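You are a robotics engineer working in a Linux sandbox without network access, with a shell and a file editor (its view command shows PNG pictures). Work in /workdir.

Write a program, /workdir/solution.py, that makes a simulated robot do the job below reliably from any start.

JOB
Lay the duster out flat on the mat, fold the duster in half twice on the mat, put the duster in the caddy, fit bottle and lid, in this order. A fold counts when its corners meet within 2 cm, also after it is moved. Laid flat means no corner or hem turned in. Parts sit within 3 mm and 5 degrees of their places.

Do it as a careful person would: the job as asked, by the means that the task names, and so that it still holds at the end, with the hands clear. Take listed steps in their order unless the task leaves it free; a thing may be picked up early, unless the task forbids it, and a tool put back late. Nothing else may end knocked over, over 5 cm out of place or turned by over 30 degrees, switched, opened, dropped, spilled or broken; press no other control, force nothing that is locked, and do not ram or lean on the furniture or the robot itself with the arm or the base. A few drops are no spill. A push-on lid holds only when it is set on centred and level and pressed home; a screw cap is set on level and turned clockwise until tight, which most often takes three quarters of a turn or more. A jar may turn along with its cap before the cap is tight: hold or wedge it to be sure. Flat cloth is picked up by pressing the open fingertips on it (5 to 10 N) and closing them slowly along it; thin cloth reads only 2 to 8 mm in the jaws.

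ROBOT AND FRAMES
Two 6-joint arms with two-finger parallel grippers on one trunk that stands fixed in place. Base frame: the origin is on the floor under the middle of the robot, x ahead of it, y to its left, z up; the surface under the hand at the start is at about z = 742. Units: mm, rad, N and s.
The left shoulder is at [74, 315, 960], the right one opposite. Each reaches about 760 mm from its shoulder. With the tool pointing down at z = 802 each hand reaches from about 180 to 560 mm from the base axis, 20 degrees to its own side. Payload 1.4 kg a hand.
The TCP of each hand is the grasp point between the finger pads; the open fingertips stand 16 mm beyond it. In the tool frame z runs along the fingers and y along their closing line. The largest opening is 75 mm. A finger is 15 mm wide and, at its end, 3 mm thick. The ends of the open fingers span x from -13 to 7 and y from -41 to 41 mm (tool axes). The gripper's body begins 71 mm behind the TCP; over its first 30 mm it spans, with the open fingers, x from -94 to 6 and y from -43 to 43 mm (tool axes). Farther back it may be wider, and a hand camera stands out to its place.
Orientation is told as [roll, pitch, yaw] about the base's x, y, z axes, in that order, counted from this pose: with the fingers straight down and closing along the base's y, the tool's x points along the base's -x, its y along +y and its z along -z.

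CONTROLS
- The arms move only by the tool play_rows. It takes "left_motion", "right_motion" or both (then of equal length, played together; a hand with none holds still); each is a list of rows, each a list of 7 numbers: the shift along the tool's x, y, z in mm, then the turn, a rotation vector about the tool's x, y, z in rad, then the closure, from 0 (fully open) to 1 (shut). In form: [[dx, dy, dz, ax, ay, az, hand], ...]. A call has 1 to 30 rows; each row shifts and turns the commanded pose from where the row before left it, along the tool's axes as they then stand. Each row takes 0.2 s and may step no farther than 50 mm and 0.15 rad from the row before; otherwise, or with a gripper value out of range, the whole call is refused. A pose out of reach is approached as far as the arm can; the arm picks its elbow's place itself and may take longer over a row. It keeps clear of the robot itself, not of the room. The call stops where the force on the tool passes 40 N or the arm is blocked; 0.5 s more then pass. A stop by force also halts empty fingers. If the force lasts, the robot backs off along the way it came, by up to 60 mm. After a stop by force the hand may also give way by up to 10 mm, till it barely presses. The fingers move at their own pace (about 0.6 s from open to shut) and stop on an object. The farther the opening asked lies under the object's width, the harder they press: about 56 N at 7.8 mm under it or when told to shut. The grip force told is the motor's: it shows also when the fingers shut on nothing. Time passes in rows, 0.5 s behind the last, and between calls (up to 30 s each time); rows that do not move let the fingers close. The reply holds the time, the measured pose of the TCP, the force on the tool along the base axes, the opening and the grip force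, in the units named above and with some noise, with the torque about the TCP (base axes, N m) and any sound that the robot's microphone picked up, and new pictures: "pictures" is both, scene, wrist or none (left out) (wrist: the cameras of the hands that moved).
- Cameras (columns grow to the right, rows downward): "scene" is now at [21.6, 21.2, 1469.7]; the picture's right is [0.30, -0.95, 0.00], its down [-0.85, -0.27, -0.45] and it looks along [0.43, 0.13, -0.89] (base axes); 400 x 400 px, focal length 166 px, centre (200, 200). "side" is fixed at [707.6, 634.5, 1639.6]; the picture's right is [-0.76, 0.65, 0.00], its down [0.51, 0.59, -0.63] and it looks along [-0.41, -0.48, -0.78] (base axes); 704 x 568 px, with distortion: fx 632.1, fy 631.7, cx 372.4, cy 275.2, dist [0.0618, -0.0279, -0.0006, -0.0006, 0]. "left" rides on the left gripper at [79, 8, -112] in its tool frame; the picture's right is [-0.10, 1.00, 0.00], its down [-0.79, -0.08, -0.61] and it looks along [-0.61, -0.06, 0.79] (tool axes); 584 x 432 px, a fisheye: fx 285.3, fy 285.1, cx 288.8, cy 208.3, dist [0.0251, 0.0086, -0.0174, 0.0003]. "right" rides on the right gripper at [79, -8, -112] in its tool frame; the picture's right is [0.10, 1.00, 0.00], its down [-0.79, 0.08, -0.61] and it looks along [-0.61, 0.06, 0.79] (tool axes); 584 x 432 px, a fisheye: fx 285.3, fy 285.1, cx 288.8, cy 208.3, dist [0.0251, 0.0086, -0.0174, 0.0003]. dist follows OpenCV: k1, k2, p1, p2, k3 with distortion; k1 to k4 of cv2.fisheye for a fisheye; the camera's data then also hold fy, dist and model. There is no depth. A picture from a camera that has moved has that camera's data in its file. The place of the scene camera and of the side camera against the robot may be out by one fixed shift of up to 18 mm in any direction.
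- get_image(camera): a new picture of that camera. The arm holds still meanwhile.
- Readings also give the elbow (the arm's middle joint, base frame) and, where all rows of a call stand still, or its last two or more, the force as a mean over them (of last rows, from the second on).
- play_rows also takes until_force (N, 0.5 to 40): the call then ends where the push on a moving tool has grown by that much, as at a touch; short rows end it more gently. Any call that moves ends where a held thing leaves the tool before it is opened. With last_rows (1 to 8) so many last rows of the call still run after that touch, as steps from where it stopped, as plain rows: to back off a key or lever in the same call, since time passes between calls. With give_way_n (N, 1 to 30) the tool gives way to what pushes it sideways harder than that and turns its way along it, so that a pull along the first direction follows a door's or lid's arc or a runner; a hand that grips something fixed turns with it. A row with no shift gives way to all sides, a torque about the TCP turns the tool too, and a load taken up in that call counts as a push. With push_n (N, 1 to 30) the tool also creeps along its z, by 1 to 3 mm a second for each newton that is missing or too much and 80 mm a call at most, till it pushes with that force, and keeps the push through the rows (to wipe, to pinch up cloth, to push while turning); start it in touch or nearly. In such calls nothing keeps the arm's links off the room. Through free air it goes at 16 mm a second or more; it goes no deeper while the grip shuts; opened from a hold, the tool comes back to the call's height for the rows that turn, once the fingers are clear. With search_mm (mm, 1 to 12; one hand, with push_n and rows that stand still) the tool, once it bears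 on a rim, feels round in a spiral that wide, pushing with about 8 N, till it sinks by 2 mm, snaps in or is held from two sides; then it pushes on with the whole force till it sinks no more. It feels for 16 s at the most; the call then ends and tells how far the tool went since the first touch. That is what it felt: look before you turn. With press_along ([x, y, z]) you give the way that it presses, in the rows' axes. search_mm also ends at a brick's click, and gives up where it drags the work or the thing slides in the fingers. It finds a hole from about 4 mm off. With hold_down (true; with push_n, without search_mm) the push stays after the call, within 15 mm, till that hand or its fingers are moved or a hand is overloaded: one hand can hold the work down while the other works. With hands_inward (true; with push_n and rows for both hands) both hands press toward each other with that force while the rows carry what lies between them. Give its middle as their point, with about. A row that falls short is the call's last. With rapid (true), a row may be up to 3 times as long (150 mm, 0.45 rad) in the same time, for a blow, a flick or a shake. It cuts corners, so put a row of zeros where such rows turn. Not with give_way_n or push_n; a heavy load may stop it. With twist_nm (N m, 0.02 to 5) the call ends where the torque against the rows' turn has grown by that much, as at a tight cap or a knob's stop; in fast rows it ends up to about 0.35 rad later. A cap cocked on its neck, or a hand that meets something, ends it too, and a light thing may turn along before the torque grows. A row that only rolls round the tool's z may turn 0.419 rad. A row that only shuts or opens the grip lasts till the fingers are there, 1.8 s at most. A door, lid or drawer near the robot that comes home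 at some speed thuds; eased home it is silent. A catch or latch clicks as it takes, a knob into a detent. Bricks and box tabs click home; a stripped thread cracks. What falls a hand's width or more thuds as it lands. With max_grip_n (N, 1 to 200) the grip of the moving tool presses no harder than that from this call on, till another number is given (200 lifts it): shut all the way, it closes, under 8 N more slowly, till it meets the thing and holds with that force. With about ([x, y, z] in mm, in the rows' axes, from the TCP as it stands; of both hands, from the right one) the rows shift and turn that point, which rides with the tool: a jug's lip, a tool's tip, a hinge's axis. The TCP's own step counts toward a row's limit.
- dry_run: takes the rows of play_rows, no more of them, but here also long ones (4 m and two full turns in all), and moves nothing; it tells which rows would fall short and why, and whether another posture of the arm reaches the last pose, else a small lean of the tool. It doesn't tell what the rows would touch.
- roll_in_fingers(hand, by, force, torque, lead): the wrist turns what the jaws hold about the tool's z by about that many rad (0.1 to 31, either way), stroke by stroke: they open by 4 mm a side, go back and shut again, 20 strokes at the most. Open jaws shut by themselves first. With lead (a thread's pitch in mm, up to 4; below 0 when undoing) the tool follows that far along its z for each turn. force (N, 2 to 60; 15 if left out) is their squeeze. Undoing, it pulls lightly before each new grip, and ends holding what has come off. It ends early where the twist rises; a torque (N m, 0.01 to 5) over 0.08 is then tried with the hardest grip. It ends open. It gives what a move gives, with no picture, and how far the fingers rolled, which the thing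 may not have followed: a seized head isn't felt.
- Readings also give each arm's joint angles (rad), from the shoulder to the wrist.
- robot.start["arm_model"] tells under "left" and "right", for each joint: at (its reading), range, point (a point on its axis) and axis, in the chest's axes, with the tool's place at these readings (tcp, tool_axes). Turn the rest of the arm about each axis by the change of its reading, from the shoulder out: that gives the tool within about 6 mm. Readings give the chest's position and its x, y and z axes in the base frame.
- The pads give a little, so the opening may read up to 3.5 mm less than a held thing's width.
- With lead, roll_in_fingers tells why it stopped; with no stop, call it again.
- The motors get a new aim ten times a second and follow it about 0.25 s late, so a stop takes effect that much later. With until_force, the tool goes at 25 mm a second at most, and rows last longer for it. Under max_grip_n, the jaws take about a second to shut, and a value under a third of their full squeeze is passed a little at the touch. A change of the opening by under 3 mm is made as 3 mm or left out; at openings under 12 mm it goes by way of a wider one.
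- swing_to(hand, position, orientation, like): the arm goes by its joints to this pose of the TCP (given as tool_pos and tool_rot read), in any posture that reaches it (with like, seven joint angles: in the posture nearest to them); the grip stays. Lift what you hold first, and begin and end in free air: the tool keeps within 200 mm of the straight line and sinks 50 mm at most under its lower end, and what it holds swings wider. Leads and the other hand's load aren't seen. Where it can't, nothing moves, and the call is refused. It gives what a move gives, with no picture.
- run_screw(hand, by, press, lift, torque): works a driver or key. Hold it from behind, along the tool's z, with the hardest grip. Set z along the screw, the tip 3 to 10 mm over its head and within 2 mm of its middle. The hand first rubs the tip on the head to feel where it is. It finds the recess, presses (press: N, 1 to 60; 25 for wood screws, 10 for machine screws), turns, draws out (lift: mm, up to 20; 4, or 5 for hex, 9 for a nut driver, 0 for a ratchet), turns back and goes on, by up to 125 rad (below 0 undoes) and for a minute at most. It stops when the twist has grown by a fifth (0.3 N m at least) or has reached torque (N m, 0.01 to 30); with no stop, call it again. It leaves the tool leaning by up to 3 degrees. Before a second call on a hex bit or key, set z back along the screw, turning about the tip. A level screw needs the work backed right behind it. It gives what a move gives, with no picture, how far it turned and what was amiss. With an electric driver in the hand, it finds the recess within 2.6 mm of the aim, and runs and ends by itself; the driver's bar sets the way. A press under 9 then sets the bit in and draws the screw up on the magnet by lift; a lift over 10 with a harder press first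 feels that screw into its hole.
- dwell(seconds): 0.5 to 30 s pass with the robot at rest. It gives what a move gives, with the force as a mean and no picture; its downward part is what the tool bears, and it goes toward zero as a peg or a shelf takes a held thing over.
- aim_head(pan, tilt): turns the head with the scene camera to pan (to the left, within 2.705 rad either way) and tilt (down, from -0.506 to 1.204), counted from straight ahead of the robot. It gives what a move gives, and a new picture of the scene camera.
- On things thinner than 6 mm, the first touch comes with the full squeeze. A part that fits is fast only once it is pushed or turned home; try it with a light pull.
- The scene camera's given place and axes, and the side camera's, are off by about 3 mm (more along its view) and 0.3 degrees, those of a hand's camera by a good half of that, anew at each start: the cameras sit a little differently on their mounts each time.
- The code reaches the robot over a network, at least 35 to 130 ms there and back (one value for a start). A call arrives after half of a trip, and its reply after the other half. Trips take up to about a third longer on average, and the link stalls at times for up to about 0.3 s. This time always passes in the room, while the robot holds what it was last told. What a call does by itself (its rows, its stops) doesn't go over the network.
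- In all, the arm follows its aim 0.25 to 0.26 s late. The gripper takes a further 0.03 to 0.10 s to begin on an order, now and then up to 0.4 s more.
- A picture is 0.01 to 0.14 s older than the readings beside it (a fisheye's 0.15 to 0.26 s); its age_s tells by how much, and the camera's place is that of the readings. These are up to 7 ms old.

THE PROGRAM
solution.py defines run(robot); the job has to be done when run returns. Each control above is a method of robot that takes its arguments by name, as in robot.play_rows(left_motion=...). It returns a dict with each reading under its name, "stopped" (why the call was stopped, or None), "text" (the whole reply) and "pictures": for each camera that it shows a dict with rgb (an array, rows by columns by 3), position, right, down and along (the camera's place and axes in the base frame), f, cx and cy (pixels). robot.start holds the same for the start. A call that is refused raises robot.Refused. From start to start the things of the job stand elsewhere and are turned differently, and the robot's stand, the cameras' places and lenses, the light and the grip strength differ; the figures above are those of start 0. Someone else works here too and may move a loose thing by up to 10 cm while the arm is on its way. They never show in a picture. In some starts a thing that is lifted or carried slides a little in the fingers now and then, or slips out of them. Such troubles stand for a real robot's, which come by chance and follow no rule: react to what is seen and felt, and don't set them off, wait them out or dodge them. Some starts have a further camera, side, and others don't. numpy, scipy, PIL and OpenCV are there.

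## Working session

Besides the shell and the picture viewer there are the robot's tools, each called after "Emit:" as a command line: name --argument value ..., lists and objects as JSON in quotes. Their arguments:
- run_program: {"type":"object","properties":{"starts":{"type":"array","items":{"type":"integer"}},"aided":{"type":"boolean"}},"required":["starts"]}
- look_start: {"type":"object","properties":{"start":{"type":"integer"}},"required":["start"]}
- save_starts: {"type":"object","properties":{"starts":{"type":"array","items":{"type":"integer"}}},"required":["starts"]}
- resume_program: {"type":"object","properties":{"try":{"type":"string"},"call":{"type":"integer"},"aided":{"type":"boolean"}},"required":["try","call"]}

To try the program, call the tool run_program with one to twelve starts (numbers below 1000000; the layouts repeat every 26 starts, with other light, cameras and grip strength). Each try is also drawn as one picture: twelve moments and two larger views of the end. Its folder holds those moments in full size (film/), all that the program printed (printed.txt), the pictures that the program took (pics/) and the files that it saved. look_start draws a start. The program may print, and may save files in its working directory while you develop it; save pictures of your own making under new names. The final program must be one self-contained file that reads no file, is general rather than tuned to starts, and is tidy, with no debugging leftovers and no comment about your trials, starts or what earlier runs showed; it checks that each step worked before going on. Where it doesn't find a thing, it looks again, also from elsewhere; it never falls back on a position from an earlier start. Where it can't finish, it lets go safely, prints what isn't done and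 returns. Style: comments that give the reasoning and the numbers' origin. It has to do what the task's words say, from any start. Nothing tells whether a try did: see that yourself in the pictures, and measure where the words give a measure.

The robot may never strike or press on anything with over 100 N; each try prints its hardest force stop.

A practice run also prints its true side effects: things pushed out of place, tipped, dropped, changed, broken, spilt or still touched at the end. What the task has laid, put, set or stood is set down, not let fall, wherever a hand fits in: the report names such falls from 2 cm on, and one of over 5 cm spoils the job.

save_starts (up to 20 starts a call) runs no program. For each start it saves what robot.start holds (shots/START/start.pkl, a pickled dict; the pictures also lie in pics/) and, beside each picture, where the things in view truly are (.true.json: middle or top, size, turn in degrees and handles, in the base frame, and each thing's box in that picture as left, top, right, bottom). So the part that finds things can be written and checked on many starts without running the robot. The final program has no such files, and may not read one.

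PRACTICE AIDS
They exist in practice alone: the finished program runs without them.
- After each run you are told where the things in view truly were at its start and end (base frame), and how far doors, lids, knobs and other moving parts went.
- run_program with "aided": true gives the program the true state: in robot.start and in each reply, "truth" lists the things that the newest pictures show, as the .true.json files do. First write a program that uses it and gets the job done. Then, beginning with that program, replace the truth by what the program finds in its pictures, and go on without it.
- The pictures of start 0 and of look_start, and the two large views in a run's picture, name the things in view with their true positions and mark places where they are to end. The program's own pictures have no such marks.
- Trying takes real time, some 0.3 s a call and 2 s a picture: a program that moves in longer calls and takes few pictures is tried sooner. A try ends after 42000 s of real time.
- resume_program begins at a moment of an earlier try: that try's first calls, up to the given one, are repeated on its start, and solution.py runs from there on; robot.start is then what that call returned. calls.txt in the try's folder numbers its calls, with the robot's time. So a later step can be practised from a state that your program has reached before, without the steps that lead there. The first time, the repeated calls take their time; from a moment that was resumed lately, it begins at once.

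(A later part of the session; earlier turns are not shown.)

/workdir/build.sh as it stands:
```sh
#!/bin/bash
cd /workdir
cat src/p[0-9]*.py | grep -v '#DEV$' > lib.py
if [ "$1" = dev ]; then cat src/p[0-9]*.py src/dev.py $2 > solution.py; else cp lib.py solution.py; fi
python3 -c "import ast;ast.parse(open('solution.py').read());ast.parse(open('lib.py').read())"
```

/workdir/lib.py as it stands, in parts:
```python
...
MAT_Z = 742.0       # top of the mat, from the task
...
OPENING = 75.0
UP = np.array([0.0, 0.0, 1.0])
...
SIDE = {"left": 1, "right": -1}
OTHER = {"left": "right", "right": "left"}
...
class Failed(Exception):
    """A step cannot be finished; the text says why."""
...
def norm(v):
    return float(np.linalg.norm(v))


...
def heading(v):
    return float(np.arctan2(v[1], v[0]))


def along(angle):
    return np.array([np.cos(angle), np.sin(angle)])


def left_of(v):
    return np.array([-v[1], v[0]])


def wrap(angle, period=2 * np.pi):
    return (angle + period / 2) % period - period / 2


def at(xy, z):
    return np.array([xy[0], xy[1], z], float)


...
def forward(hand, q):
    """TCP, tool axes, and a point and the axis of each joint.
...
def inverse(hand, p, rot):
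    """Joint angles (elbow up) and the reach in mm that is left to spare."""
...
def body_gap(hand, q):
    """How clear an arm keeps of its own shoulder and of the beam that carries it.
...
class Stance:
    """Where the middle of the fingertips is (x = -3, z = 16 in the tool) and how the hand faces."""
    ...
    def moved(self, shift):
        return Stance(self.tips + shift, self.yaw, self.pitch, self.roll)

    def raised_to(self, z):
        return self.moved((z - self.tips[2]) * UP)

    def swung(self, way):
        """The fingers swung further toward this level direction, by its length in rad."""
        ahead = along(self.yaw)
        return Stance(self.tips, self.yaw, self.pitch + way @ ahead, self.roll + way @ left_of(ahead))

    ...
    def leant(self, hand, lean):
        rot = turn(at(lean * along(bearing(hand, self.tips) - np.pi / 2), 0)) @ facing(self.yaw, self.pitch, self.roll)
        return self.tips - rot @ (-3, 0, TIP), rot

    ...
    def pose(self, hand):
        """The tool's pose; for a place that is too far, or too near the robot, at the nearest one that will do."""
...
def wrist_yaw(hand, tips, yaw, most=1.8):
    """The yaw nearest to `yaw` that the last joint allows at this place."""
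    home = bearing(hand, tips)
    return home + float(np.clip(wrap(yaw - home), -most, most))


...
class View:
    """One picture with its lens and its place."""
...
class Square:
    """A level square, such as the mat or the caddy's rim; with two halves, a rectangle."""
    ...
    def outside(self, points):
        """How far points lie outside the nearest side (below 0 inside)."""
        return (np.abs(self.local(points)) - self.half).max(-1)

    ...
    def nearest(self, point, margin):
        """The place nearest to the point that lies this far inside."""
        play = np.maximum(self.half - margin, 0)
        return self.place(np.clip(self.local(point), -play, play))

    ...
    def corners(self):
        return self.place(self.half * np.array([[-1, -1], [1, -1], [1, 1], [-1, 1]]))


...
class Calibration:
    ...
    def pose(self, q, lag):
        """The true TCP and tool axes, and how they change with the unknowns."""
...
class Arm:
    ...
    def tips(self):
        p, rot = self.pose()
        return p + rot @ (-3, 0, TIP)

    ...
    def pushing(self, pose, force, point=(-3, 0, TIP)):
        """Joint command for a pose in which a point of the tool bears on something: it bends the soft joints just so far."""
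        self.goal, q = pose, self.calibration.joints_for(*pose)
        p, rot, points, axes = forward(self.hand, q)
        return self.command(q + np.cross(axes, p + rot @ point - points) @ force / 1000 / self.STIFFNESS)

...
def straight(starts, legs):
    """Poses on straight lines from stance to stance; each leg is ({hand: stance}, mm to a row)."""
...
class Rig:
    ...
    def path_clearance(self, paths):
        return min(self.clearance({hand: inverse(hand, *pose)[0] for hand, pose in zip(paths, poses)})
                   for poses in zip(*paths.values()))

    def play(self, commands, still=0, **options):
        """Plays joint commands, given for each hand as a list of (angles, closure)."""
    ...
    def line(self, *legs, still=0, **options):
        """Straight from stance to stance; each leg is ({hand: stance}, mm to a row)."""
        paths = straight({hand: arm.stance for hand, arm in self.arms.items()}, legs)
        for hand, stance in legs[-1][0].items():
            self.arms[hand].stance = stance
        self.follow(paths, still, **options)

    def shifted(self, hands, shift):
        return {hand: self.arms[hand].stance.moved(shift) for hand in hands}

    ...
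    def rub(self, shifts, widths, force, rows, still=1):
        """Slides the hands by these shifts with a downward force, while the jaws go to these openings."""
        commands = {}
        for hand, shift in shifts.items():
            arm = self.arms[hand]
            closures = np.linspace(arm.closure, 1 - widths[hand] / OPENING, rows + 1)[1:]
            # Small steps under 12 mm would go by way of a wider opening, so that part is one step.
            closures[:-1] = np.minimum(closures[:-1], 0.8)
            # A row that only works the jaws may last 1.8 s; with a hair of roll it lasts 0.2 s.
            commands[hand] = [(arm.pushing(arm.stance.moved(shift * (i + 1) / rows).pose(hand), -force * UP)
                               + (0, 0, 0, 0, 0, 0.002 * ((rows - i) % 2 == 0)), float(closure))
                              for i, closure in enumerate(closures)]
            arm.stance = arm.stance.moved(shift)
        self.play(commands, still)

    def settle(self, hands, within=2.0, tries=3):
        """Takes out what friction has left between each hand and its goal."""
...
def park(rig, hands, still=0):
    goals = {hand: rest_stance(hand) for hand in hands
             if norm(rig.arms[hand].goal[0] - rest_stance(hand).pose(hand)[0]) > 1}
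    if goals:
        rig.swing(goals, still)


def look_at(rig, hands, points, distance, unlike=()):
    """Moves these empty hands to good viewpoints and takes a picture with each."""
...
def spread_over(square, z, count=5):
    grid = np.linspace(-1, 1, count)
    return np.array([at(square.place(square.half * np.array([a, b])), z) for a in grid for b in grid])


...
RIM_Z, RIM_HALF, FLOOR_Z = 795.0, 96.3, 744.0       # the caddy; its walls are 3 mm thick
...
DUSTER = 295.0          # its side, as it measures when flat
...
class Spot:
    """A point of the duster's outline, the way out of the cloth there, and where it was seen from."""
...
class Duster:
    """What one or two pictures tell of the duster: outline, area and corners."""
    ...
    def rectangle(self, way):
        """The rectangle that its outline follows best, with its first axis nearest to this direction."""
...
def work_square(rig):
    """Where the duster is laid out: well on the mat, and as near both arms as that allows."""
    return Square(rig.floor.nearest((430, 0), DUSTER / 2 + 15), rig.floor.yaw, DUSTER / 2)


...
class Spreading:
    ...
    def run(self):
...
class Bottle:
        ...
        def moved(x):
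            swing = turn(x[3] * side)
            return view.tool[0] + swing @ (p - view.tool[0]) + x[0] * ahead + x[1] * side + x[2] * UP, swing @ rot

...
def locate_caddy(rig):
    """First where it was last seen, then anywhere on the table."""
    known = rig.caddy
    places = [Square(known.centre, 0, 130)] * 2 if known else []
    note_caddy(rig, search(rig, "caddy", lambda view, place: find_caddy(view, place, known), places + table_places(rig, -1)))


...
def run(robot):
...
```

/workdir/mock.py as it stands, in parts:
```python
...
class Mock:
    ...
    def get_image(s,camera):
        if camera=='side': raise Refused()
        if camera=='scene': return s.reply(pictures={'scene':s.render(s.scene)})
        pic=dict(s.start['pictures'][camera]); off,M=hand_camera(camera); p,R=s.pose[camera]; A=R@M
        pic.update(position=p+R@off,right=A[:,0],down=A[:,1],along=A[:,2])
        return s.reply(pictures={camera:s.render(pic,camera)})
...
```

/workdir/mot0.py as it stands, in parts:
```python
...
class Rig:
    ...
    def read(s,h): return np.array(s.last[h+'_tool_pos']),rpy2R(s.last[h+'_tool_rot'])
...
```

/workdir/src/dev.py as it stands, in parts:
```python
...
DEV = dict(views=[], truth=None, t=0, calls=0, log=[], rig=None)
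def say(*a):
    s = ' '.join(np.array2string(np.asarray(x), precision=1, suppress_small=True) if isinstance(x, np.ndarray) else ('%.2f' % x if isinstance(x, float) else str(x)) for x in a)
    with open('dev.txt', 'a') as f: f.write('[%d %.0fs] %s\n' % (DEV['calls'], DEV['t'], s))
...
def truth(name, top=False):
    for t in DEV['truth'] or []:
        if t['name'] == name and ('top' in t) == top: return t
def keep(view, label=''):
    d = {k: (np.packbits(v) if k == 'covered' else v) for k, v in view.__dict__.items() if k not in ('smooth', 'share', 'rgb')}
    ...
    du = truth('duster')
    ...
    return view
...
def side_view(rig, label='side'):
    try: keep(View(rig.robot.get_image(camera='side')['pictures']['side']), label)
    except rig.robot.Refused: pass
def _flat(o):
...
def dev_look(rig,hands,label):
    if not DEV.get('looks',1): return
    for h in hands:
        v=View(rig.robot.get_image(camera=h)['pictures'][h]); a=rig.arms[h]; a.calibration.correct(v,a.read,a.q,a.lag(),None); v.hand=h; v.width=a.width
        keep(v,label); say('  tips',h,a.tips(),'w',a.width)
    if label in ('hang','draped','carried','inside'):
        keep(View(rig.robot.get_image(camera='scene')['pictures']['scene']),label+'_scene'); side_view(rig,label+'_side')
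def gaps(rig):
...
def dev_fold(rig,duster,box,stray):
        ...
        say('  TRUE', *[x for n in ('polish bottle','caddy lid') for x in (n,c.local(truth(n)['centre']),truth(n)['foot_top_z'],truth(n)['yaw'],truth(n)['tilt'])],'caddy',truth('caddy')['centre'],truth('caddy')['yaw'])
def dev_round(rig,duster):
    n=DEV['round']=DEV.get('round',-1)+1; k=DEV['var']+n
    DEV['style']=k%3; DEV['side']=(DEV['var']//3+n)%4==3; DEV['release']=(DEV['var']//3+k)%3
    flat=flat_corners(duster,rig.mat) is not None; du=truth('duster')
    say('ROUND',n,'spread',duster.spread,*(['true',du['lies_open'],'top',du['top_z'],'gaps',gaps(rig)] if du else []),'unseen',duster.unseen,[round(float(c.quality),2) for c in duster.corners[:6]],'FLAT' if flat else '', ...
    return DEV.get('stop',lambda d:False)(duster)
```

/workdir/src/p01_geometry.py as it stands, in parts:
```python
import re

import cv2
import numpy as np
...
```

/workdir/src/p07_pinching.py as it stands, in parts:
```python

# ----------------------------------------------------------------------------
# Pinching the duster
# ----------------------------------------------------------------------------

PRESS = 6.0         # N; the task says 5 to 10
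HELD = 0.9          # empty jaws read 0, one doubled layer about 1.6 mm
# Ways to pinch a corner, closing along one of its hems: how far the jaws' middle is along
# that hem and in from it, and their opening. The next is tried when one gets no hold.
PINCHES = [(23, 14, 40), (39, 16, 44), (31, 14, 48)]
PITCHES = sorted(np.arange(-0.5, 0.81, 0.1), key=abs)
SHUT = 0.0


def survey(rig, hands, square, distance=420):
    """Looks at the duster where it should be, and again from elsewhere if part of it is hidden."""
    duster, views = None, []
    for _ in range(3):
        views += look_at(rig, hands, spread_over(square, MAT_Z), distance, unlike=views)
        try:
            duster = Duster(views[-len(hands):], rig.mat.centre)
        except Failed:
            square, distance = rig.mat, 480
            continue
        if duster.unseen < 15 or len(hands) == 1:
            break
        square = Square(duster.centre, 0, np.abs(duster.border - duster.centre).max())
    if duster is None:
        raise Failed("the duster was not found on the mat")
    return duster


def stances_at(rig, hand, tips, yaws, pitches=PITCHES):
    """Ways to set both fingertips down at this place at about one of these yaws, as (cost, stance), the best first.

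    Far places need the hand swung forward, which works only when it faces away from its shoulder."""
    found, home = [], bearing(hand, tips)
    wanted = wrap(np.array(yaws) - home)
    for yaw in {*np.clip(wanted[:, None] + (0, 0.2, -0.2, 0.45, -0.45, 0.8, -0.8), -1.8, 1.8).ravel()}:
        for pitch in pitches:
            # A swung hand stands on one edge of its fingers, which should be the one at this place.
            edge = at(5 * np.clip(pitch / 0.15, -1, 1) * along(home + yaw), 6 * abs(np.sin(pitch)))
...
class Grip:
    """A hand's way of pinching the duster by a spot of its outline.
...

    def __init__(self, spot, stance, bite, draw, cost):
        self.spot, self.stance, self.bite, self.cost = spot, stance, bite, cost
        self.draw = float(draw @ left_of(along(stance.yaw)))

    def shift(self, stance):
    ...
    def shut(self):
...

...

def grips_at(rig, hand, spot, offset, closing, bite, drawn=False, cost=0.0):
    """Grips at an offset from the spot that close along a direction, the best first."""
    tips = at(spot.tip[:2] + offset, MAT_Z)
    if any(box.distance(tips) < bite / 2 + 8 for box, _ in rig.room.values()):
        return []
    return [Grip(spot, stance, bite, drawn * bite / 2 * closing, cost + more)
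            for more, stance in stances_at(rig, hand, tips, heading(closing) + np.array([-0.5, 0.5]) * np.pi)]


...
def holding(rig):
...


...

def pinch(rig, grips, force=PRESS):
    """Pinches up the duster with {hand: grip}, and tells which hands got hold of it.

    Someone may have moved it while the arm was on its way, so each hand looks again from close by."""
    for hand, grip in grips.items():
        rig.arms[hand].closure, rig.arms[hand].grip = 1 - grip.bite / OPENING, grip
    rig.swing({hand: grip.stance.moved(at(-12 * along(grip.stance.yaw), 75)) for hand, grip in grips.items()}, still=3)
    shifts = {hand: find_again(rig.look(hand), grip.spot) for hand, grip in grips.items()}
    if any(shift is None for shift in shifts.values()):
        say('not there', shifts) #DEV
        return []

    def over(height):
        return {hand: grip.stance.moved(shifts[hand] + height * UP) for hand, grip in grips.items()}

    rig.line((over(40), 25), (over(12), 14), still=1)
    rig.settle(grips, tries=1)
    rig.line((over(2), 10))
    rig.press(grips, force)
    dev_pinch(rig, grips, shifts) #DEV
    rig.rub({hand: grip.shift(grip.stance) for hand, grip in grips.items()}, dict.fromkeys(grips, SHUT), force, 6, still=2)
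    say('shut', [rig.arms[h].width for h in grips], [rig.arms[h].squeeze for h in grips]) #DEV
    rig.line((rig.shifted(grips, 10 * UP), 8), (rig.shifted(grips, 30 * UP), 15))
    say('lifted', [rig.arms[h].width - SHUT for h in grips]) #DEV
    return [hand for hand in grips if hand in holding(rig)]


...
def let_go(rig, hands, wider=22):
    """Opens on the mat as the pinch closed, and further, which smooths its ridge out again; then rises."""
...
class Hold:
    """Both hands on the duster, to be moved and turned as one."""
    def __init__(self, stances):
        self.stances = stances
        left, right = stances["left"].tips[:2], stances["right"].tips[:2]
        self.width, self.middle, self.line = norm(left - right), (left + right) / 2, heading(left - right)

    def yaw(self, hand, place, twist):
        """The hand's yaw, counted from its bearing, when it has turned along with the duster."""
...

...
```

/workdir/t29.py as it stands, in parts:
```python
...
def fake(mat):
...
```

```bash
cd /workdir; python3 - <<'E'
p='src/p07_pinching.py'; s=open(p).read()
s=s.replace('''        left, right = stances["left"].tips[:2], stances["right"].tips[:2]
        self.width, self.middle, self.line = norm(left - right), (left + right) / 2, heading(left - right)''','''        left, right = stances["left"].tips, stances["right"].tips
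        self.width, self.middle, self.line = norm(left - right), (left + right)[:2] / 2, heading(left - right)''')
s=s.replace('''    def __init__(self, spot, stance, bite, draw, cost):
        self.spot, self.stance, self.bite, self.cost = spot, stance, bite, cost
        self.draw = float(draw @ left_of(along(stance.yaw)))
''','''    def __init__(self, spot, stance, bite, draw, cost, layers=0):
        self.spot, self.bite, self.cost = spot, bite, cost
        self.draw = float(draw @ left_of(along(stance.yaw)))
        # With one finger on the mat and one on so many layers, the hand is rolled to touch with both.
        self.step = 2.0 * layers * np.sign(self.draw)
        self.stance = Stance(stance.tips + layers * UP, stance.yaw, stance.pitch, np.arcsin(self.step / bite))
''')
s=s.replace('''def grips_at(rig, hand, spot, offset, closing, bite, drawn=False, cost=0.0):''','''def grips_at(rig, hand, spot, offset, closing, bite, drawn=False, cost=0.0, layers=0):''')
s=s.replace("drawn * bite / 2 * closing, cost + more)","drawn * bite / 2 * closing, cost + more, layers)")
s=s.replace('''    rig.swing({hand: grip.stance.moved(at(-12 * along(grip.stance.yaw), 75)) for hand, grip in grips.items()}, still=3)
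''','''    rig.swing({hand: grip.stance.moved(at(-(12 + 60 * max(grip.stance.pitch, 0)) * along(grip.stance.yaw), 75))
               for hand, grip in grips.items()}, still=3)
''')
s=s.replace('''        return {hand: grip.stance.moved(shifts[hand] + height * UP) for hand, grip in grips.items()}
''','''        return {hand: grip.stance.moved(shifts[hand] + at(-max(grip.stance.pitch, 0) * max(height - 12, 0) * along(grip.stance.yaw), height))
                for hand, grip in grips.items()}
''')
s=s.replace('''def pinch(rig, grips, force=PRESS):''','''def pinch(rig, grips, force=PRESS, lift=30):''')
s=s.replace("(rig.shifted(grips, 30 * UP), 15))\n    say('lifted'","(rig.shifted(grips, lift * UP), 15))\n    say('lifted'")
open(p,'w').write(s)

p='src/p03_arm.py'; s=open(p).read()
a=s.index("            # A row that only works the jaws may last"); b=s.index("        self.play(commands, still)\n\n    def settle")
s=s[:a]+'''            start, step, commands[hand] = arm.stance, arm.grip.step * (closures[-1] > 0.9), []
            for row, closure in enumerate(closures, 1):
                arm.stance = start.moved(shift * row / rows)
                if step:
                    arm.stance.roll = np.arcsin(step / max(OPENING * (1 - closure), 10 + 1.5 * abs(step)))
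                # A row that only works the jaws may last 1.8 s; with a hair of roll it lasts 0.2 s.
                hair = (0, 0, 0, 0, 0, 0.002 * ((rows - row) % 2))
                commands[hand].append((arm.pushing(arm.stance.pose(hand), -force * UP) + hair, float(closure)))
'''+s[b:]
open(p,'w').write(s)

open('src/p09_folding.py','w').write('''

# ----------------------------------------------------------------------------
# Folding the duster and putting it away
#
# A fold is draped: the duster is pinched on its middle line and lifted, so
# that its halves hang against each other, and is then laid down trailing.
# ----------------------------------------------------------------------------

FOLD_BITE = 44.0
NEAR_PITCH = 0.6    # hands that face each other like this come within 80 mm
HANG = DUSTER / 2 - FOLD_BITE / 2       # what hangs below the jaws


class Drape(Hold):
    """The way in which both hands lift the duster by a fold, turn it by `twist` and lay it down around `centre`.

    The fold ends on the side `side` of the hands' line: 1 is away from the robot."""

    def __init__(self, rig, stances, centre, twist, side):
        super().__init__(stances)
        self.rig, self.centre, self.twist = rig, centre, twist
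        across = along(self.line + twist)
        self.way = -side * left_of(across)
        self.end = centre + (HANG - DUSTER / 4) * self.way
        # The run is as long as the room allows; what it has beyond HANG drags the hems straight.
        for self.run in range(240, 150, -10):
            self.start = self.end - self.run * self.way
            hems = self.start + np.outer((1, -1), across) * (self.width / 2 + 20)
            if rig.floor.outside(hems).max() < 20 and hems[:, 0].min() > 235:
                break

    def held(self, middle, height, share=1.0, swing=0.0):
        return {hand: Stance(s.tips, s.yaw, self.stances[hand].pitch, self.stances[hand].roll).swung(-swing * self.way)
                for hand, s in self.over(middle, height, share * self.twist, self.width + 2).items()}

    def lifting(self):
        return [(self.held(self.middle, height, 0), 16) for height in (90, HANG + 40)]

    def laying(self):
        swing = DEV.get('swing', 0.0)
        return [(self.held(self.middle + share * (self.start - self.middle), HANG + 30, share), 24) for share in (0.33, 0.67, 1)] + \\
            [(self.held(self.start + 70 * self.way, HANG - 20), 20), (self.held(self.end - 35 * self.way, 26, 1, swing), 20),
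             (self.held(self.end, 13, 1, swing), 12)]

    def cost(self):
        """Of turning the hands against the cloth, leaning them, coming near things, and a short run."""
        cost = (240 - self.run) / 100
        for stances in (self.held(self.start, HANG + 30), self.held(self.end, 13)):
            leans = [stance.lean(hand) for hand, stance in stances.items()]
            if None in leans or min(body_gap(hand, inverse(hand, *s.leant(hand, lean))[0])
                                    for (hand, s), lean in zip(stances.items(), leans)) < 0:
                return np.inf
            cost += sum(leans) + max(-self.rig.path_clearance({hand: [s.pose(hand)] for hand, s in stances.items()}), 0) / 10
            cost += sum(max(abs(self.yaw(hand, s.tips, self.twist)) - 1.8, 0) for hand, s in stances.items())
        return cost

    def perform(self):
        rig = self.rig
        say('drape', self.centre, 'twist', self.twist, 'way', self.way * 100, 'run', self.run, 'width', self.width, 'cost', float(self.cost())) #DEV
        rig.line(*self.lifting(), still=2)
        dev_look(rig, [], 'draped') #DEV
        if len(holding(rig)) < 2:
            raise Failed("the duster slipped out of the jaws")
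        rig.line(*self.laying(), still=1)
        rig.settle(SIDE, tries=1)
        dev_look(rig, SIDE, 'laid') #DEV
        # The ridge that was in the jaws still stands; the rear finger tips it over forward.
        rig.grip(dict.fromkeys(SIDE, 26), still=1)
        if DEV.get('stand'): return rig.line((rig.shifted(SIDE, 30 * UP), 10), (rig.shifted(SIDE, 100 * UP), 30)) #DEV
        rig.line((rig.shifted(SIDE, at(42 * self.way, 0)), 10), (rig.shifted(SIDE, at(46 * self.way, 90)), 30))


def check_fold(rig, drape, size):
    """The folded duster's rectangle, its first axis toward the fold."""
    duster = survey(rig, SIDE, Square(drape.centre, heading(drape.way), np.array(size) / 2 + 25), 360)
    box = duster.rectangle(drape.way)
    stray = box.outside(duster.border)
    dev_fold(rig, duster, box, stray) #DEV
    return box


def facing_grip(rig, hand, spot, inset, bite):
    """A grip across an edge of the strip, from outside and with the hand leaning outward; None if out of reach."""
    found = stances_at(rig, hand, at(spot.tip[:2] - inset * spot.out, MAT_Z), [heading(-spot.out)], [NEAR_PITCH])
    return Grip(spot, found[0][1], bite, np.zeros(2), found[0][0]) if found and found[0][0] < 1.2 else None


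def strip_edges(strip):
    """For each hand the middle of the strip's long edge on its side, and which hand has the closed one."""
    closed = "left" if strip.axes[0][1] > 0 else "right"
    return {hand: Spot(strip.place((side * strip.half[0], 0)), side * strip.axes[0], at(strip.centre, 1100))
            for hand, side in ((closed, 1), (OTHER[closed], -1))}, closed


def second_drape(rig, stances):
    """It ends with the fold toward the caddy."""
    hold = Hold(stances)
    side = 1 if left_of(along(hold.line))[1] > 0 else -1
    drapes = [Drape(rig, stances, rig.floor.nearest((x, 0), 125), 0.0, side) for x in (370, 400, 430)]
    return min(drapes, key=Drape.cost)


def fold_once(rig, duster):
    """Both hands fold the flat duster by the middles of its side hems.

    The strip is laid down aslant: only so can both hands get at its middle line for the second fold."""
    box, grips = duster.rectangle(rig.floor.axes[0]), {}
    for hand, side in SIDE.items():
        spot = Spot(box.place((0, side * box.half[1])), side * box.axes[1], duster.eye)
        choices = grips_at(rig, hand, spot, -15 * spot.out, box.axes[0], FOLD_BITE)
        if not choices:
            raise Failed("the duster's hem is out of reach")
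        grips[hand] = choices[0]
    for _ in range(2):
        pinch(rig, grips)
        if len(holding(rig)) == 2:
            break
        rig.line((rig.shifted(grips, -28 * UP), 12))
        let_go(rig, SIDE, 0)
    else:
        raise Failed("the hands got no hold on the duster's hems")
    drape = first_drape(rig, {hand: arm.stance for hand, arm in rig.arms.items()})
    drape.perform()
    return check_fold(rig, drape, (DUSTER / 2, DUSTER))


def first_drape(rig, stances):
    best = np.inf, None
    for slant in (-0.85, -1.0, -1.15, 0.85, 1.0, 1.15):
        twist = wrap(rig.floor.yaw + np.pi / 2 + slant - Hold(stances).line)
        extent = DUSTER / 2 * np.abs([np.sin(slant), np.cos(slant)]) + DUSTER / 4 * np.abs([np.cos(slant), np.sin(slant)])
        for wish in ((390, 0), (390, rig.floor.centre[1]), (430, 0)):
            centre = rig.floor.nearest(wish, extent + 12)
            for side in (-1, 1):
                drape = Drape(rig, stances, centre, twist, side)
                strip = Square(centre, heading(drape.way), (DUSTER / 4, DUSTER / 2))
                cost = drape.cost() + 0.1 * side + 0.3 * (slant > 0)
                if cost < best[0]:
                    # The second fold must work even if the strip comes to lie a little off.
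                    for shift in ((0, 0), (15, 15), (15, -15)):
                        edges = strip_edges(Square(centre + shift, strip.yaw, strip.half))[0]
                        grips = {hand: facing_grip(rig, hand, spot, 15, FOLD_BITE) for hand, spot in edges.items()}
                        cost += 3 if None in grips.values() else sum(grip.cost - 0.8 * NEAR_PITCH for grip in grips.values())
                if cost < best[0]:
                    best = cost, drape
    if best[1] is None:
        raise Failed("there is no room for the fold")
    best[1].total = best[0] #DEV
    return best[1]


def fold_again(rig, strip):
    """Folds the strip across its middle.

    A pinch takes only the top layer, except at the closed edge. So one hand lifts the strip
    there, which raises a ridge in both layers, and the other takes that near the open edge."""
    edges, first = strip_edges(strip)
    second = OTHER[first]
    grip = facing_grip(rig, first, edges[first], 8, FOLD_BITE)
    if grip is None:
        raise Failed("the folded duster is out of reach")
    park(rig, [second])
    if not pinch(rig, {first: grip}, lift=12):
        raise Failed("the hand got no hold on the folded duster")
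    base, out = rig.arms[first].stance.raised_to(MAT_Z + 3), edges[second].out
    for height, inset, force, bite in DEV['tents']:
        shortening = 139 - np.sqrt(139**2 - height**2)
        rig.line(({first: base.moved(at(0.6 * shortening * out, height))}, 12), still=1)
        dev_look(rig, [first], 'tent') #DEV
        spot = Spot(edges[second].tip[:2] - 0.4 * shortening * out, out, edges[second].eye)
        grip = facing_grip(rig, second, spot, inset * (1 - shortening / 139), bite)
        if not inset: grip = min(grips_at(rig, second, spot, -16 * out, -out, 46, drawn=True, layers=2), key=lambda g: g.cost + ((rig.path_clearance({second: [g.shut().pose(second)]}) < -12) * 5), default=None) #DEV
        if grip is None:
            raise Failed("the folded duster is out of reach")
        if not force: grip.stance = grip.stance.moved(6 * UP) #DEV
        say('TENT', height, inset, force, bite, 'gap', rig.path_clearance({second: [grip.shut().pose(second)]})) #DEV
        pinch(rig, {second: grip}, force, lift=25)
        dev_look(rig, [second], 'tent') #DEV
        if second in holding(rig) and rig.arms[second].width > 3.8 + SHUT:
            break
        rig.line((rig.shifted([second], -22 * UP), 12))
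        let_go(rig, [second], 0)
    else:
        raise Failed("the hand got no hold on both layers")
    drape = second_drape(rig, {hand: arm.stance for hand, arm in rig.arms.items()})
    DEV['stand'] = DEV['carry'] == 2 #DEV
    drape.perform()
    return check_fold(rig, drape, (DUSTER / 2, DUSTER / 2))


def put_away(rig, packet):
    """Takes the folded duster by its last fold and trails it over the caddy's rim, which keeps its layers together."""
    park(rig, ["left"])
    locate_caddy(rig)
    hand, caddy = "right", rig.caddy
    spot = Spot(packet.place((packet.half[0], 0)), packet.axes[0], at(packet.centre, 1100))
    way = min([*caddy.axes, *-caddy.axes], key=lambda axis: axis[1])
    twist, force = wrap(heading(way) - heading(spot.out)), PRESS
    choices = grips_at(rig, hand, spot, -10 * spot.out, left_of(spot.out), FOLD_BITE)
    if DEV['carry'] == 1: choices = grips_at(rig, hand, spot, -17 * spot.out, -spot.out, 50, drawn=True, layers=4) #DEV
    if DEV['carry'] == 2: choices, force = grips_at(rig, hand, spot, -8 * spot.out, -spot.out, 50), 3 #DEV
    grip = min(choices, key=lambda g: g.cost + 2 * max(abs(wrap(g.stance.yaw + twist)) - 1.6, 0), default=None)
    if grip is None or not pinch(rig, {hand: grip}, force, lift=20):
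        raise Failed("the hand got no hold on the folded duster")
    stance, high = rig.arms[hand].stance, DEV['high']
    dev_look(rig, [hand], 'tent') #DEV

    def over(past, z):
        place = caddy.centre + (past - RIM_HALF) * way
        return {hand: Stance(at(place, z), wrist_yaw(hand, place, stance.yaw + twist))}

    rig.line((over(-110, (785 + high) / 2), 16), (over(-45, high), 16), still=1)
    dev_look(rig, [], 'carried') #DEV
    if hand not in holding(rig):
        raise Failed("the duster slipped out of the jaws")
    rig.line((over(50, high), 16), still=1)
    dev_look(rig, [], 'carried') #DEV
    rig.line((over(115, 800), 14), (over(146, 762), 10), still=1)
    dev_look(rig, [hand], 'inside') #DEV
    rig.grip({hand: 30}, still=2)
    rig.line((over(146, 785), 8), (over(146, 870), 20))
    duster = Duster(look_at(rig, [hand], spread_over(caddy, 770), 330), caddy.centre, 150)
    box = duster.rectangle(caddy.axes[0])
    dev_fold(rig, duster, box, box.outside(duster.border)) #DEV
''')
p='src/dev.py'; s=open(p).read()
s=s.replace("if label in ('hang','draped','carried','inside'):\n        keep(View(rig.robot.get_image(camera='scene')['pictures']['scene']),label+'_scene'); side_view(rig,label+'_side')",
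"if label in ('hang','draped','carried','inside','tent','shaken','unshaken') and not side_view(rig,label+'_side'):\n        keep(View(rig.robot.get_image(camera='scene')['pictures']['scene']),label+'_scene')")
s=s.replace("    try: keep(View(rig.robot.get_image(camera='side')['pictures']['side']), label)\n    except rig.robot.Refused: pass","    if 'side' in rig.robot.start['pictures']: return keep(View(rig.robot.get_image(camera='side')['pictures']['side']), label)")
a=s.index('def dev_round')
s=s[:a]+'''def dev_round(rig,duster):
    n=DEV['round']=DEV.get('round',-1)+1
    DEV['style']=(DEV['var']+n)%3; du=truth('duster')
    say('ROUND',n,'spread',duster.spread,*(['true',du['lies_open'],'top',du['top_z'],'gaps',gaps(rig)] if du else []),'unseen',duster.unseen,[round(float(c.quality),2) for c in duster.corners[:6]], 'style',DEV['style'])
    return DEV.get('stop',lambda d:False)(duster)
'''
open(p,'w').write(s)
E
./build.sh; cat > t32.py <<'E'
from t29 import *
import lib,time
lib.DEV={}
for m in [(380.0, -50.0), (380.0, 0.0), (380.0, 100.0), (380.0, 150.0), (430.0, -50.0), (430.0, 50.0),  (430.0, 150.0), (480.0, 0.0), (480.0, 50.0), (480.0, 150.0), (530.0, 100.0), (530.0, 150.0)]:
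  for left in (210,175):
    rig=fake(m); mat=rig.mat; rig.floor=Square(mat.place((0,(left-210)/2)),0,(210,(left+210)/2)); box=work_square(rig); t=time.time()
    g={h:grips_at(rig,h,Spot(box.place((0,s*147)),s*box.axes[1],None),-15*s*box.axes[1],box.axes[0],44)[0] for h,s in SIDE.items()}
    d=first_drape(rig,{h:x.stance for h,x in g.items()})
    strip=Square(d.centre,heading(d.way),(74,147)); e,c=strip_edges(strip)
    g2={h:facing_grip(rig,h,sp,8 if h==c else 30,44) for h,sp in e.items()}
    print(m,left,[(round(x.stance.yaw,1),round(x.stance.pitch,1)) for x in g.values()],'c',d.centre.round(),'tw %.2f'%d.twist,'way',d.way.round(1),'run',d.run,'cost %.2f'%d.cost(),'pc %.0f'%rig.path_clearance(straight(d.stances,d.lifting()+d.laying())),'%.1fs'%(time.time()-t),end=' | ')
    if None in g2.values(): print('NO'); continue
    d=second_drape(rig,{h:x.stance for h,x in g2.items()})
    print(c,[round(x.cost,1) for x in g2.values()],d.centre.round(),d.way.round(1),d.run,'%.2f'%d.cost(),'pc %.0f'%rig.path_clearance(straight(d.stances,d.lifting()+d.laying())))
E
python3 t32.py | sed 's/np.float64//g'
```

```text
Traceback (most recent call last):
  File "/workdir/t32.py", line 8, in <module>
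    d=first_drape(rig,{h:x.stance for h,x in g.items()})
  File "/workdir/lib.py", line 1878, in first_drape
    twist = wrap(rig.floor.yaw + np.pi / 2 + slant - Hold(stances).line)
                                                     ~~~~^^^^^^^^^
TypeError: Hold.__init__() missing 1 required positional argument: 'part'
```

```bash
cd /workdir; sed -i 's/\bHold\b/TwoHands/g' src/p07_pinching.py src/p08_opening.py src/p09_folding.py; ./build.sh; grep -hE '^(def|class) |^[A-Z_]+ =' src/p*.py | sed -E 's/^(def|class) //; s/[(: ].*//' | sort | uniq -d; python3 t32.py | sed 's/np.float64//g'
```

```text
(380.0, -50.0) 210 [(-1.6, -0.0), (1.6, -0.0)] c [390. -50.] tw -1.00 way [ 0.5 -0.8] run 160 cost 1.45 pc 14 0.8s | right [(0.5), (0.5)] [370.   0.] [-0.8 -0.5] 240 0.50 pc 21
(380.0, -50.0) 175 [(-1.6, -0.0), (1.6, -0.0)] c [390. -68.] tw -1.00 way [ 0.5 -0.8] run 160 cost 1.43 pc 15 0.8s | right [(0.5), (0.5)] [370.   0.] [-0.8 -0.5] 210 0.68 pc 21
(380.0, 0.0) 210 [(-1.6, -0.0), (1.6, -0.0)] c [390.   0.] tw -0.85 way [ 0.7 -0.8] run 160 cost 1.20 pc 17 0.6s | right [(0.5), (0.5)] [370.  -0.] [-0.8 -0.7] 240 0.58 pc 2
(380.0, 0.0) 175 [(-1.6, -0.0), (1.6, -0.0)] c [390.   0.] tw -0.85 way [ 0.7 -0.8] run 160 cost 1.20 pc 17 0.7s | right [(0.5), (0.5)] [370.   0.] [-0.8 -0.7] 240 0.58 pc 2
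(380.0, 100.0) 210 [(-1.6, -0.0), (1.6, -0.0)] c [390.  44.] tw -1.00 way [ 0.5 -0.8] run 160 cost 1.65 pc 19 0.9s | right [(0.5), (0.5)] [400.  15.] [-0.8 -0.5] 240 0.63 pc 6
(380.0, 100.0) 175 [(-1.6, -0.0), (1.6, -0.0)] c [390.  44.] tw -1.00 way [ 0.5 -0.8] run 160 cost 1.65 pc 19 0.9s | right [(0.5), (0.5)] [400.  15.] [-0.8 -0.5] 240 0.63 pc 6
(380.0, 150.0) 210 [(1.6, -0.0), (1.6, -0.0)] c [390.  94.] tw -1.00 way [ 0.5 -0.8] run 160 cost 0.85 pc 8 0.9s | right [(0.5), (0.5)] [400.  65.] [-0.8 -0.5] 240 0.73 pc 6
(380.0, 150.0) 175 [(1.6, -0.0), (1.6, -0.0)] c [390.  94.] tw -1.00 way [ 0.5 -0.8] run 160 cost 0.85 pc 8 0.9s | right [(0.5), (0.5)] [400.  65.] [-0.8 -0.5] 240 0.73 pc 6
(430.0, -50.0) 210 [(-1.6, -0.0), (1.6, -0.0)] c [430.   0.] tw -1.00 way [-0.5  0.8] run 240 cost 1.38 pc 6 0.9s | left [(0.5), (0.5)] [370.  -0.] [-0.8 -0.5] 240 0.50 pc 21
(430.0, -50.0) 175 [(-1.6, -0.0), (1.6, -0.0)] c [430. -29.] tw -1.00 way [-0.5  0.8] run 240 cost 1.37 pc 8 1.0s | left [(0.5), (0.5)] [370.   0.] [-0.8 -0.5] 210 0.68 pc 21
(430.0, 50.0) 210 [(-1.6, -0.0), (1.6, -0.0)] c [391.  50.] tw -0.85 way [-0.7  0.8] run 220 cost 1.11 pc 0 0.8s | left [(0.5), (0.5)] [370.  -0.] [-0.8 -0.7] 240 0.63 pc -1
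(430.0, 50.0) 175 [(-1.6, -0.0), (1.6, -0.0)] c [391.  32.] tw -0.85 way [-0.7  0.8] run 200 cost 1.22 pc 0 0.8s | left [(0.5), (0.5)] [370.  -0.] [-0.8 -0.7] 240 0.63 pc -1
(430.0, 150.0) 210 [(1.6, -0.0), (1.6, -0.0)] c [396.  94.] tw -1.00 way [ 0.5 -0.8] run 160 cost 0.88 pc 8 1.0s | right [(0.5), (0.5)] [370.  65.] [-0.8 -0.5] 240 1.04 pc -4
(430.0, 150.0) 175 [(1.6, -0.0), (1.6, -0.0)] c [396.  94.] tw -1.00 way [ 0.5 -0.8] run 160 cost 0.88 pc 8 0.7s | right [(0.5), (0.5)] [370.  65.] [-0.8 -0.5] 240 1.04 pc -4
(480.0, 0.0) 210 [(-1.6, -0.0), (1.6, -0.0)] c [447.  -0.] tw -1.15 way [-0.4  0.9] run 230 cost 1.80 pc -7 0.8s | left [(0.5), (0.5)] [395.  -0.] [-0.9 -0.4] 240 0.50 pc 24
(480.0, 0.0) 175 [(-1.6, -0.0), (1.6, -0.0)] c [446. -18.] tw -1.00 way [-0.5  0.8] run 200 cost 1.71 pc 6 0.6s | left [(0.5), (0.5)] [395.  -0.] [-0.8 -0.5] 240 0.59 pc 31
(480.0, 50.0) 210 [(-1.6, -0.0), (1.6, -0.0)] c [446.  50.] tw 1.00 way [-0.5 -0.8] run 220 cost 1.58 pc 8 0.9s | right [(0.5), (0.5)] [430.   0.] [ 0.8 -0.5] 220 0.68 pc -4
(480.0, 50.0) 175 [(-1.6, -0.0), (1.6, -0.0)] c [446.  32.] tw 1.00 way [-0.5 -0.8] run 200 cost 1.70 pc 7 0.9s | right [(0.5), (0.5)] [430.   0.] [ 0.8 -0.5] 220 0.68 pc -4
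(480.0, 150.0) 210 [(1.6, -0.0), (1.6, -0.0)] c [446.  94.] tw 1.00 way [-0.5 -0.8] run 240 cost 3.78 pc 39 1.2s | right [(1.0), (1.0)] [400.  65.] [ 0.8 -0.5] 180 0.60 pc 9
(480.0, 150.0) 175 [(1.6, -0.0), (1.6, -0.0)] c [446. 132.] tw 1.00 way [-0.5 -0.8] run 200 cost 3.91 pc 39 1.2s | right [(0.5), (1.0)] [430.  65.] [ 0.8 -0.5] 220 0.62 pc -4
(530.0, 100.0) 210 [(-1.6, -0.0), (1.6, -0.0)] c [497. 100.] tw 1.15 way [0.4 0.9] run 190 cost 2.79 pc -8 1.0s | left [(0.5), (0.5)] [445.  15.] [ 0.9 -0.4] 170 1.12 pc -4
(530.0, 100.0) 175 [(-1.6, -0.0), (1.6, -0.0)] c [497.  82.] tw 1.15 way [0.4 0.9] run 190 cost 3.24 pc -9 1.0s | left [(0.5), (0.5)] [445.  15.] [ 0.9 -0.4] 170 1.12 pc -4
(530.0, 150.0) 210 [(1.6, -0.0), (1.6, 0.2)] c [497. 150.] tw 1.15 way [0.4 0.9] run 190 cost 5.14 pc 3 0.9s | left [(1.0), (0.5)] [445.  65.] [ 0.9 -0.4] 170 1.12 pc -4
(530.0, 150.0) 175 [(1.6, -0.0), (1.6, 0.2)] c [497. 132.] tw 1.15 way [0.4 0.9] run 190 cost 5.18 pc 11 0.9s | left [(1.0), (0.5)] [445.  65.] [ 0.9 -0.4] 170 1.12 pc -4
```

```bash
cd /workdir; python3 - <<'E'
p='src/p09_folding.py'; s=open(p).read()
a=s.index('def fold_once'); b=s.index('def fold_again')
s=s[:a]+'''def strip_cost(rig, strip):
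    """How hard the second fold is to get at, even if the strip comes to lie a little off."""
    grips = [facing_grip(rig, hand, spot, 15, FOLD_BITE) for shift in ((0, 0), (15, 15), (15, -15))
             for hand, spot in strip_edges(Square(strip.centre + shift, strip.yaw, strip.half))[0].items()]
    return sum(2 if grip is None else grip.cost - 0.8 * NEAR_PITCH for grip in grips)


def plan_first_fold(rig, box, eye):
    """Grips on the middles of the side hems, and the drape from there.

    The strip is laid down aslant: only so can both hands get at its middle line for the second fold."""
    choices, best = {}, (np.inf, None, None)
    for hand, side in SIDE.items():
        spot = Spot(box.place((0, side * box.half[1])), side * box.axes[1], eye)
        grips = grips_at(rig, hand, spot, -15 * spot.out, box.axes[0], FOLD_BITE)
        choices[hand] = [next(g for g in grips if np.sign(g.stance.yaw) == way) for way in {np.sign(g.stance.yaw) for g in grips}]
    for slant in (-0.85, -1.0, -1.15, 0.85, 1.0, 1.15):
        extent = DUSTER / 2 * np.abs([np.sin(slant), np.cos(slant)]) + DUSTER / 4 * np.abs([np.cos(slant), np.sin(slant)])
        for wish in ((390, 0), (390, rig.floor.centre[1]), (430, 0)):
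            centre = rig.floor.nearest(wish, extent + 12)
            later = strip_cost(rig, Square(centre, rig.floor.yaw + slant, (DUSTER / 4, DUSTER / 2))) + 0.3 * (slant > 0)
            for left, right, side in product(choices["left"], choices["right"], (-1, 1)):
                cost = later + left.cost + right.cost + 0.1 * side
                if cost < best[0]:
                    drape = Drape(rig, {"left": left.stance, "right": right.stance}, centre, rig.floor.yaw + slant, side)
                    best = min(best, (cost + drape.cost(), {"left": left, "right": right}, drape), key=lambda b: b[0])
    if best[1] is None:
        raise Failed("the duster's hems are out of reach")
    return best[1:]


def fold_once(rig, duster):
    """Both hands fold the flat duster by the middles of its side hems."""
    grips, plan = plan_first_fold(rig, duster.rectangle(rig.floor.axes[0]), duster.eye)
    for _ in range(2):
        pinch(rig, grips)
        if len(holding(rig)) == 2:
            break
        rig.line((rig.shifted(grips, -28 * UP), 12))
        let_go(rig, SIDE, 0)
    else:
        raise Failed("the hands got no hold on the duster's hems")
    drape = Drape(rig, {hand: arm.stance for hand, arm in rig.arms.items()}, plan.centre, plan.slant, plan.side)
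    drape.perform()
    return check_fold(rig, drape, (DUSTER / 2, DUSTER))


'''+s[b:]
s=s.replace('''lift the duster by a fold, turn it by `twist` and lay it down around `centre`.

    The fold ends on the side `side` of the hands' line: 1 is away from the robot."""

    def __init__(self, rig, stances, centre, twist, side):
        super().__init__(stances)
        self.rig, self.centre, self.twist = rig, centre, twist
        across = along(self.line + twist)
        self.way = -side * left_of(across)
''','''lift the duster by a fold and lay it down around `centre`.

    It is drawn toward the heading `slant` if `side` is 1, and the other way if it is -1."""

    def __init__(self, rig, stances, centre, slant, side):
        super().__init__(stances)
        self.rig, self.centre, self.slant, self.side = rig, centre, slant, side
        self.twist, self.way, across = wrap(slant + np.pi / 2 - self.line), side * along(slant), along(slant + np.pi / 2)
''')
s=s.replace('''    hold = TwoHands(stances)
    side = 1 if left_of(along(hold.line))[1] > 0 else -1
    drapes = [Drape(rig, stances, rig.floor.nearest((x, 0), 125), 0.0, side) for x in (370, 400, 430)]
''','''    slant = TwoHands(stances).line - np.pi / 2
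    drapes = [Drape(rig, stances, rig.floor.nearest((x, 0), 125), slant, -np.sign(np.sin(slant))) for x in (370, 400, 430)]
''')
open(p,'w').write(s)
p='src/p01_geometry.py'; s=open(p).read()
s=s.replace("import re\n","import re\nfrom itertools import product\n",1); open(p,'w').write(s)
s=open('t32.py').read()
a=s.index('    g={h:grips_at'); b=s.index('    strip=Square')
s=s[:a]+"    g,d=plan_first_fold(rig,box,None)\n"+s[b:]
s=s.replace("for left in (210,175)","for left in (210,175)[:1+(m[0]>450)]")
open('t32.py','w').write(s)
E
./build.sh;  python3 t32.py | sed 's/np.float64//g'
```

```text
Traceback (most recent call last):
  File "/workdir/t32.py", line 7, in <module>
    g,d=plan_first_fold(rig,box,None)
        ~~~~~~~~~~~~~~~^^^^^^^^^^^^^^
  File "/workdir/lib.py", line 1863, in plan_first_fold
    spot = Spot(box.place((0, side * box.half[1])), side * box.axes[1], eye)
                                     ~~~~~~~~^^^
IndexError: too many indices for array: array is 0-dimensional, but 1 were indexed
```

```bash
cd /workdir; ls; wc -l src/*; cat build.sh
```

```text
build.sh
caldata.pkl
cz.py
e1.py
e2.py
e3.py
e4.py
e5.py
e6.py
e7.py
hv.py
kin.py
ld.py
lib.py
mock.py
mont.py
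mot0.py
old
pics
runs
rv.py
shots
show_truth.py
solution.py
src
start0
t1.py
t10.py
t11.py
t12.py
t13.py
t14.py
t15.py
t16.py
t17.py
t18.py
t19.py
t2.py
t20.py
t21.py
t22.py
t23.py
t24.py
t25.py
t26.py
t27.py
t28.py
t29.py
t3.py
t30.py
t31.py
t32.py
t4.py
t5.py
t6.py
t7.py
t8.py
t9.py
v
vis.py
vw.py
vw2.py
    91 src/dev.py
   234 src/p01_geometry.py
   182 src/p02_camera.py
   387 src/p03_arm.py
   125 src/p04_looking.py
   204 src/p05_parts_sight.py
   160 src/p06_cloth_sight.py
   214 src/p07_pinching.py
   269 src/p08_opening.py
   221 src/p09_folding.py
   408 src/p10_parts_work.py
    10 src/p11_main.py
  2505 total
#!/bin/bash
cd /workdir
cat src/p[0-9]*.py | grep -v '#DEV$' > lib.py
if [ "$1" = dev ]; then cat src/p[0-9]*.py src/dev.py $2 > solution.py; else cp lib.py solution.py; fi
python3 -c "import ast;ast.parse(open('solution.py').read());ast.parse(open('lib.py').read())"
```

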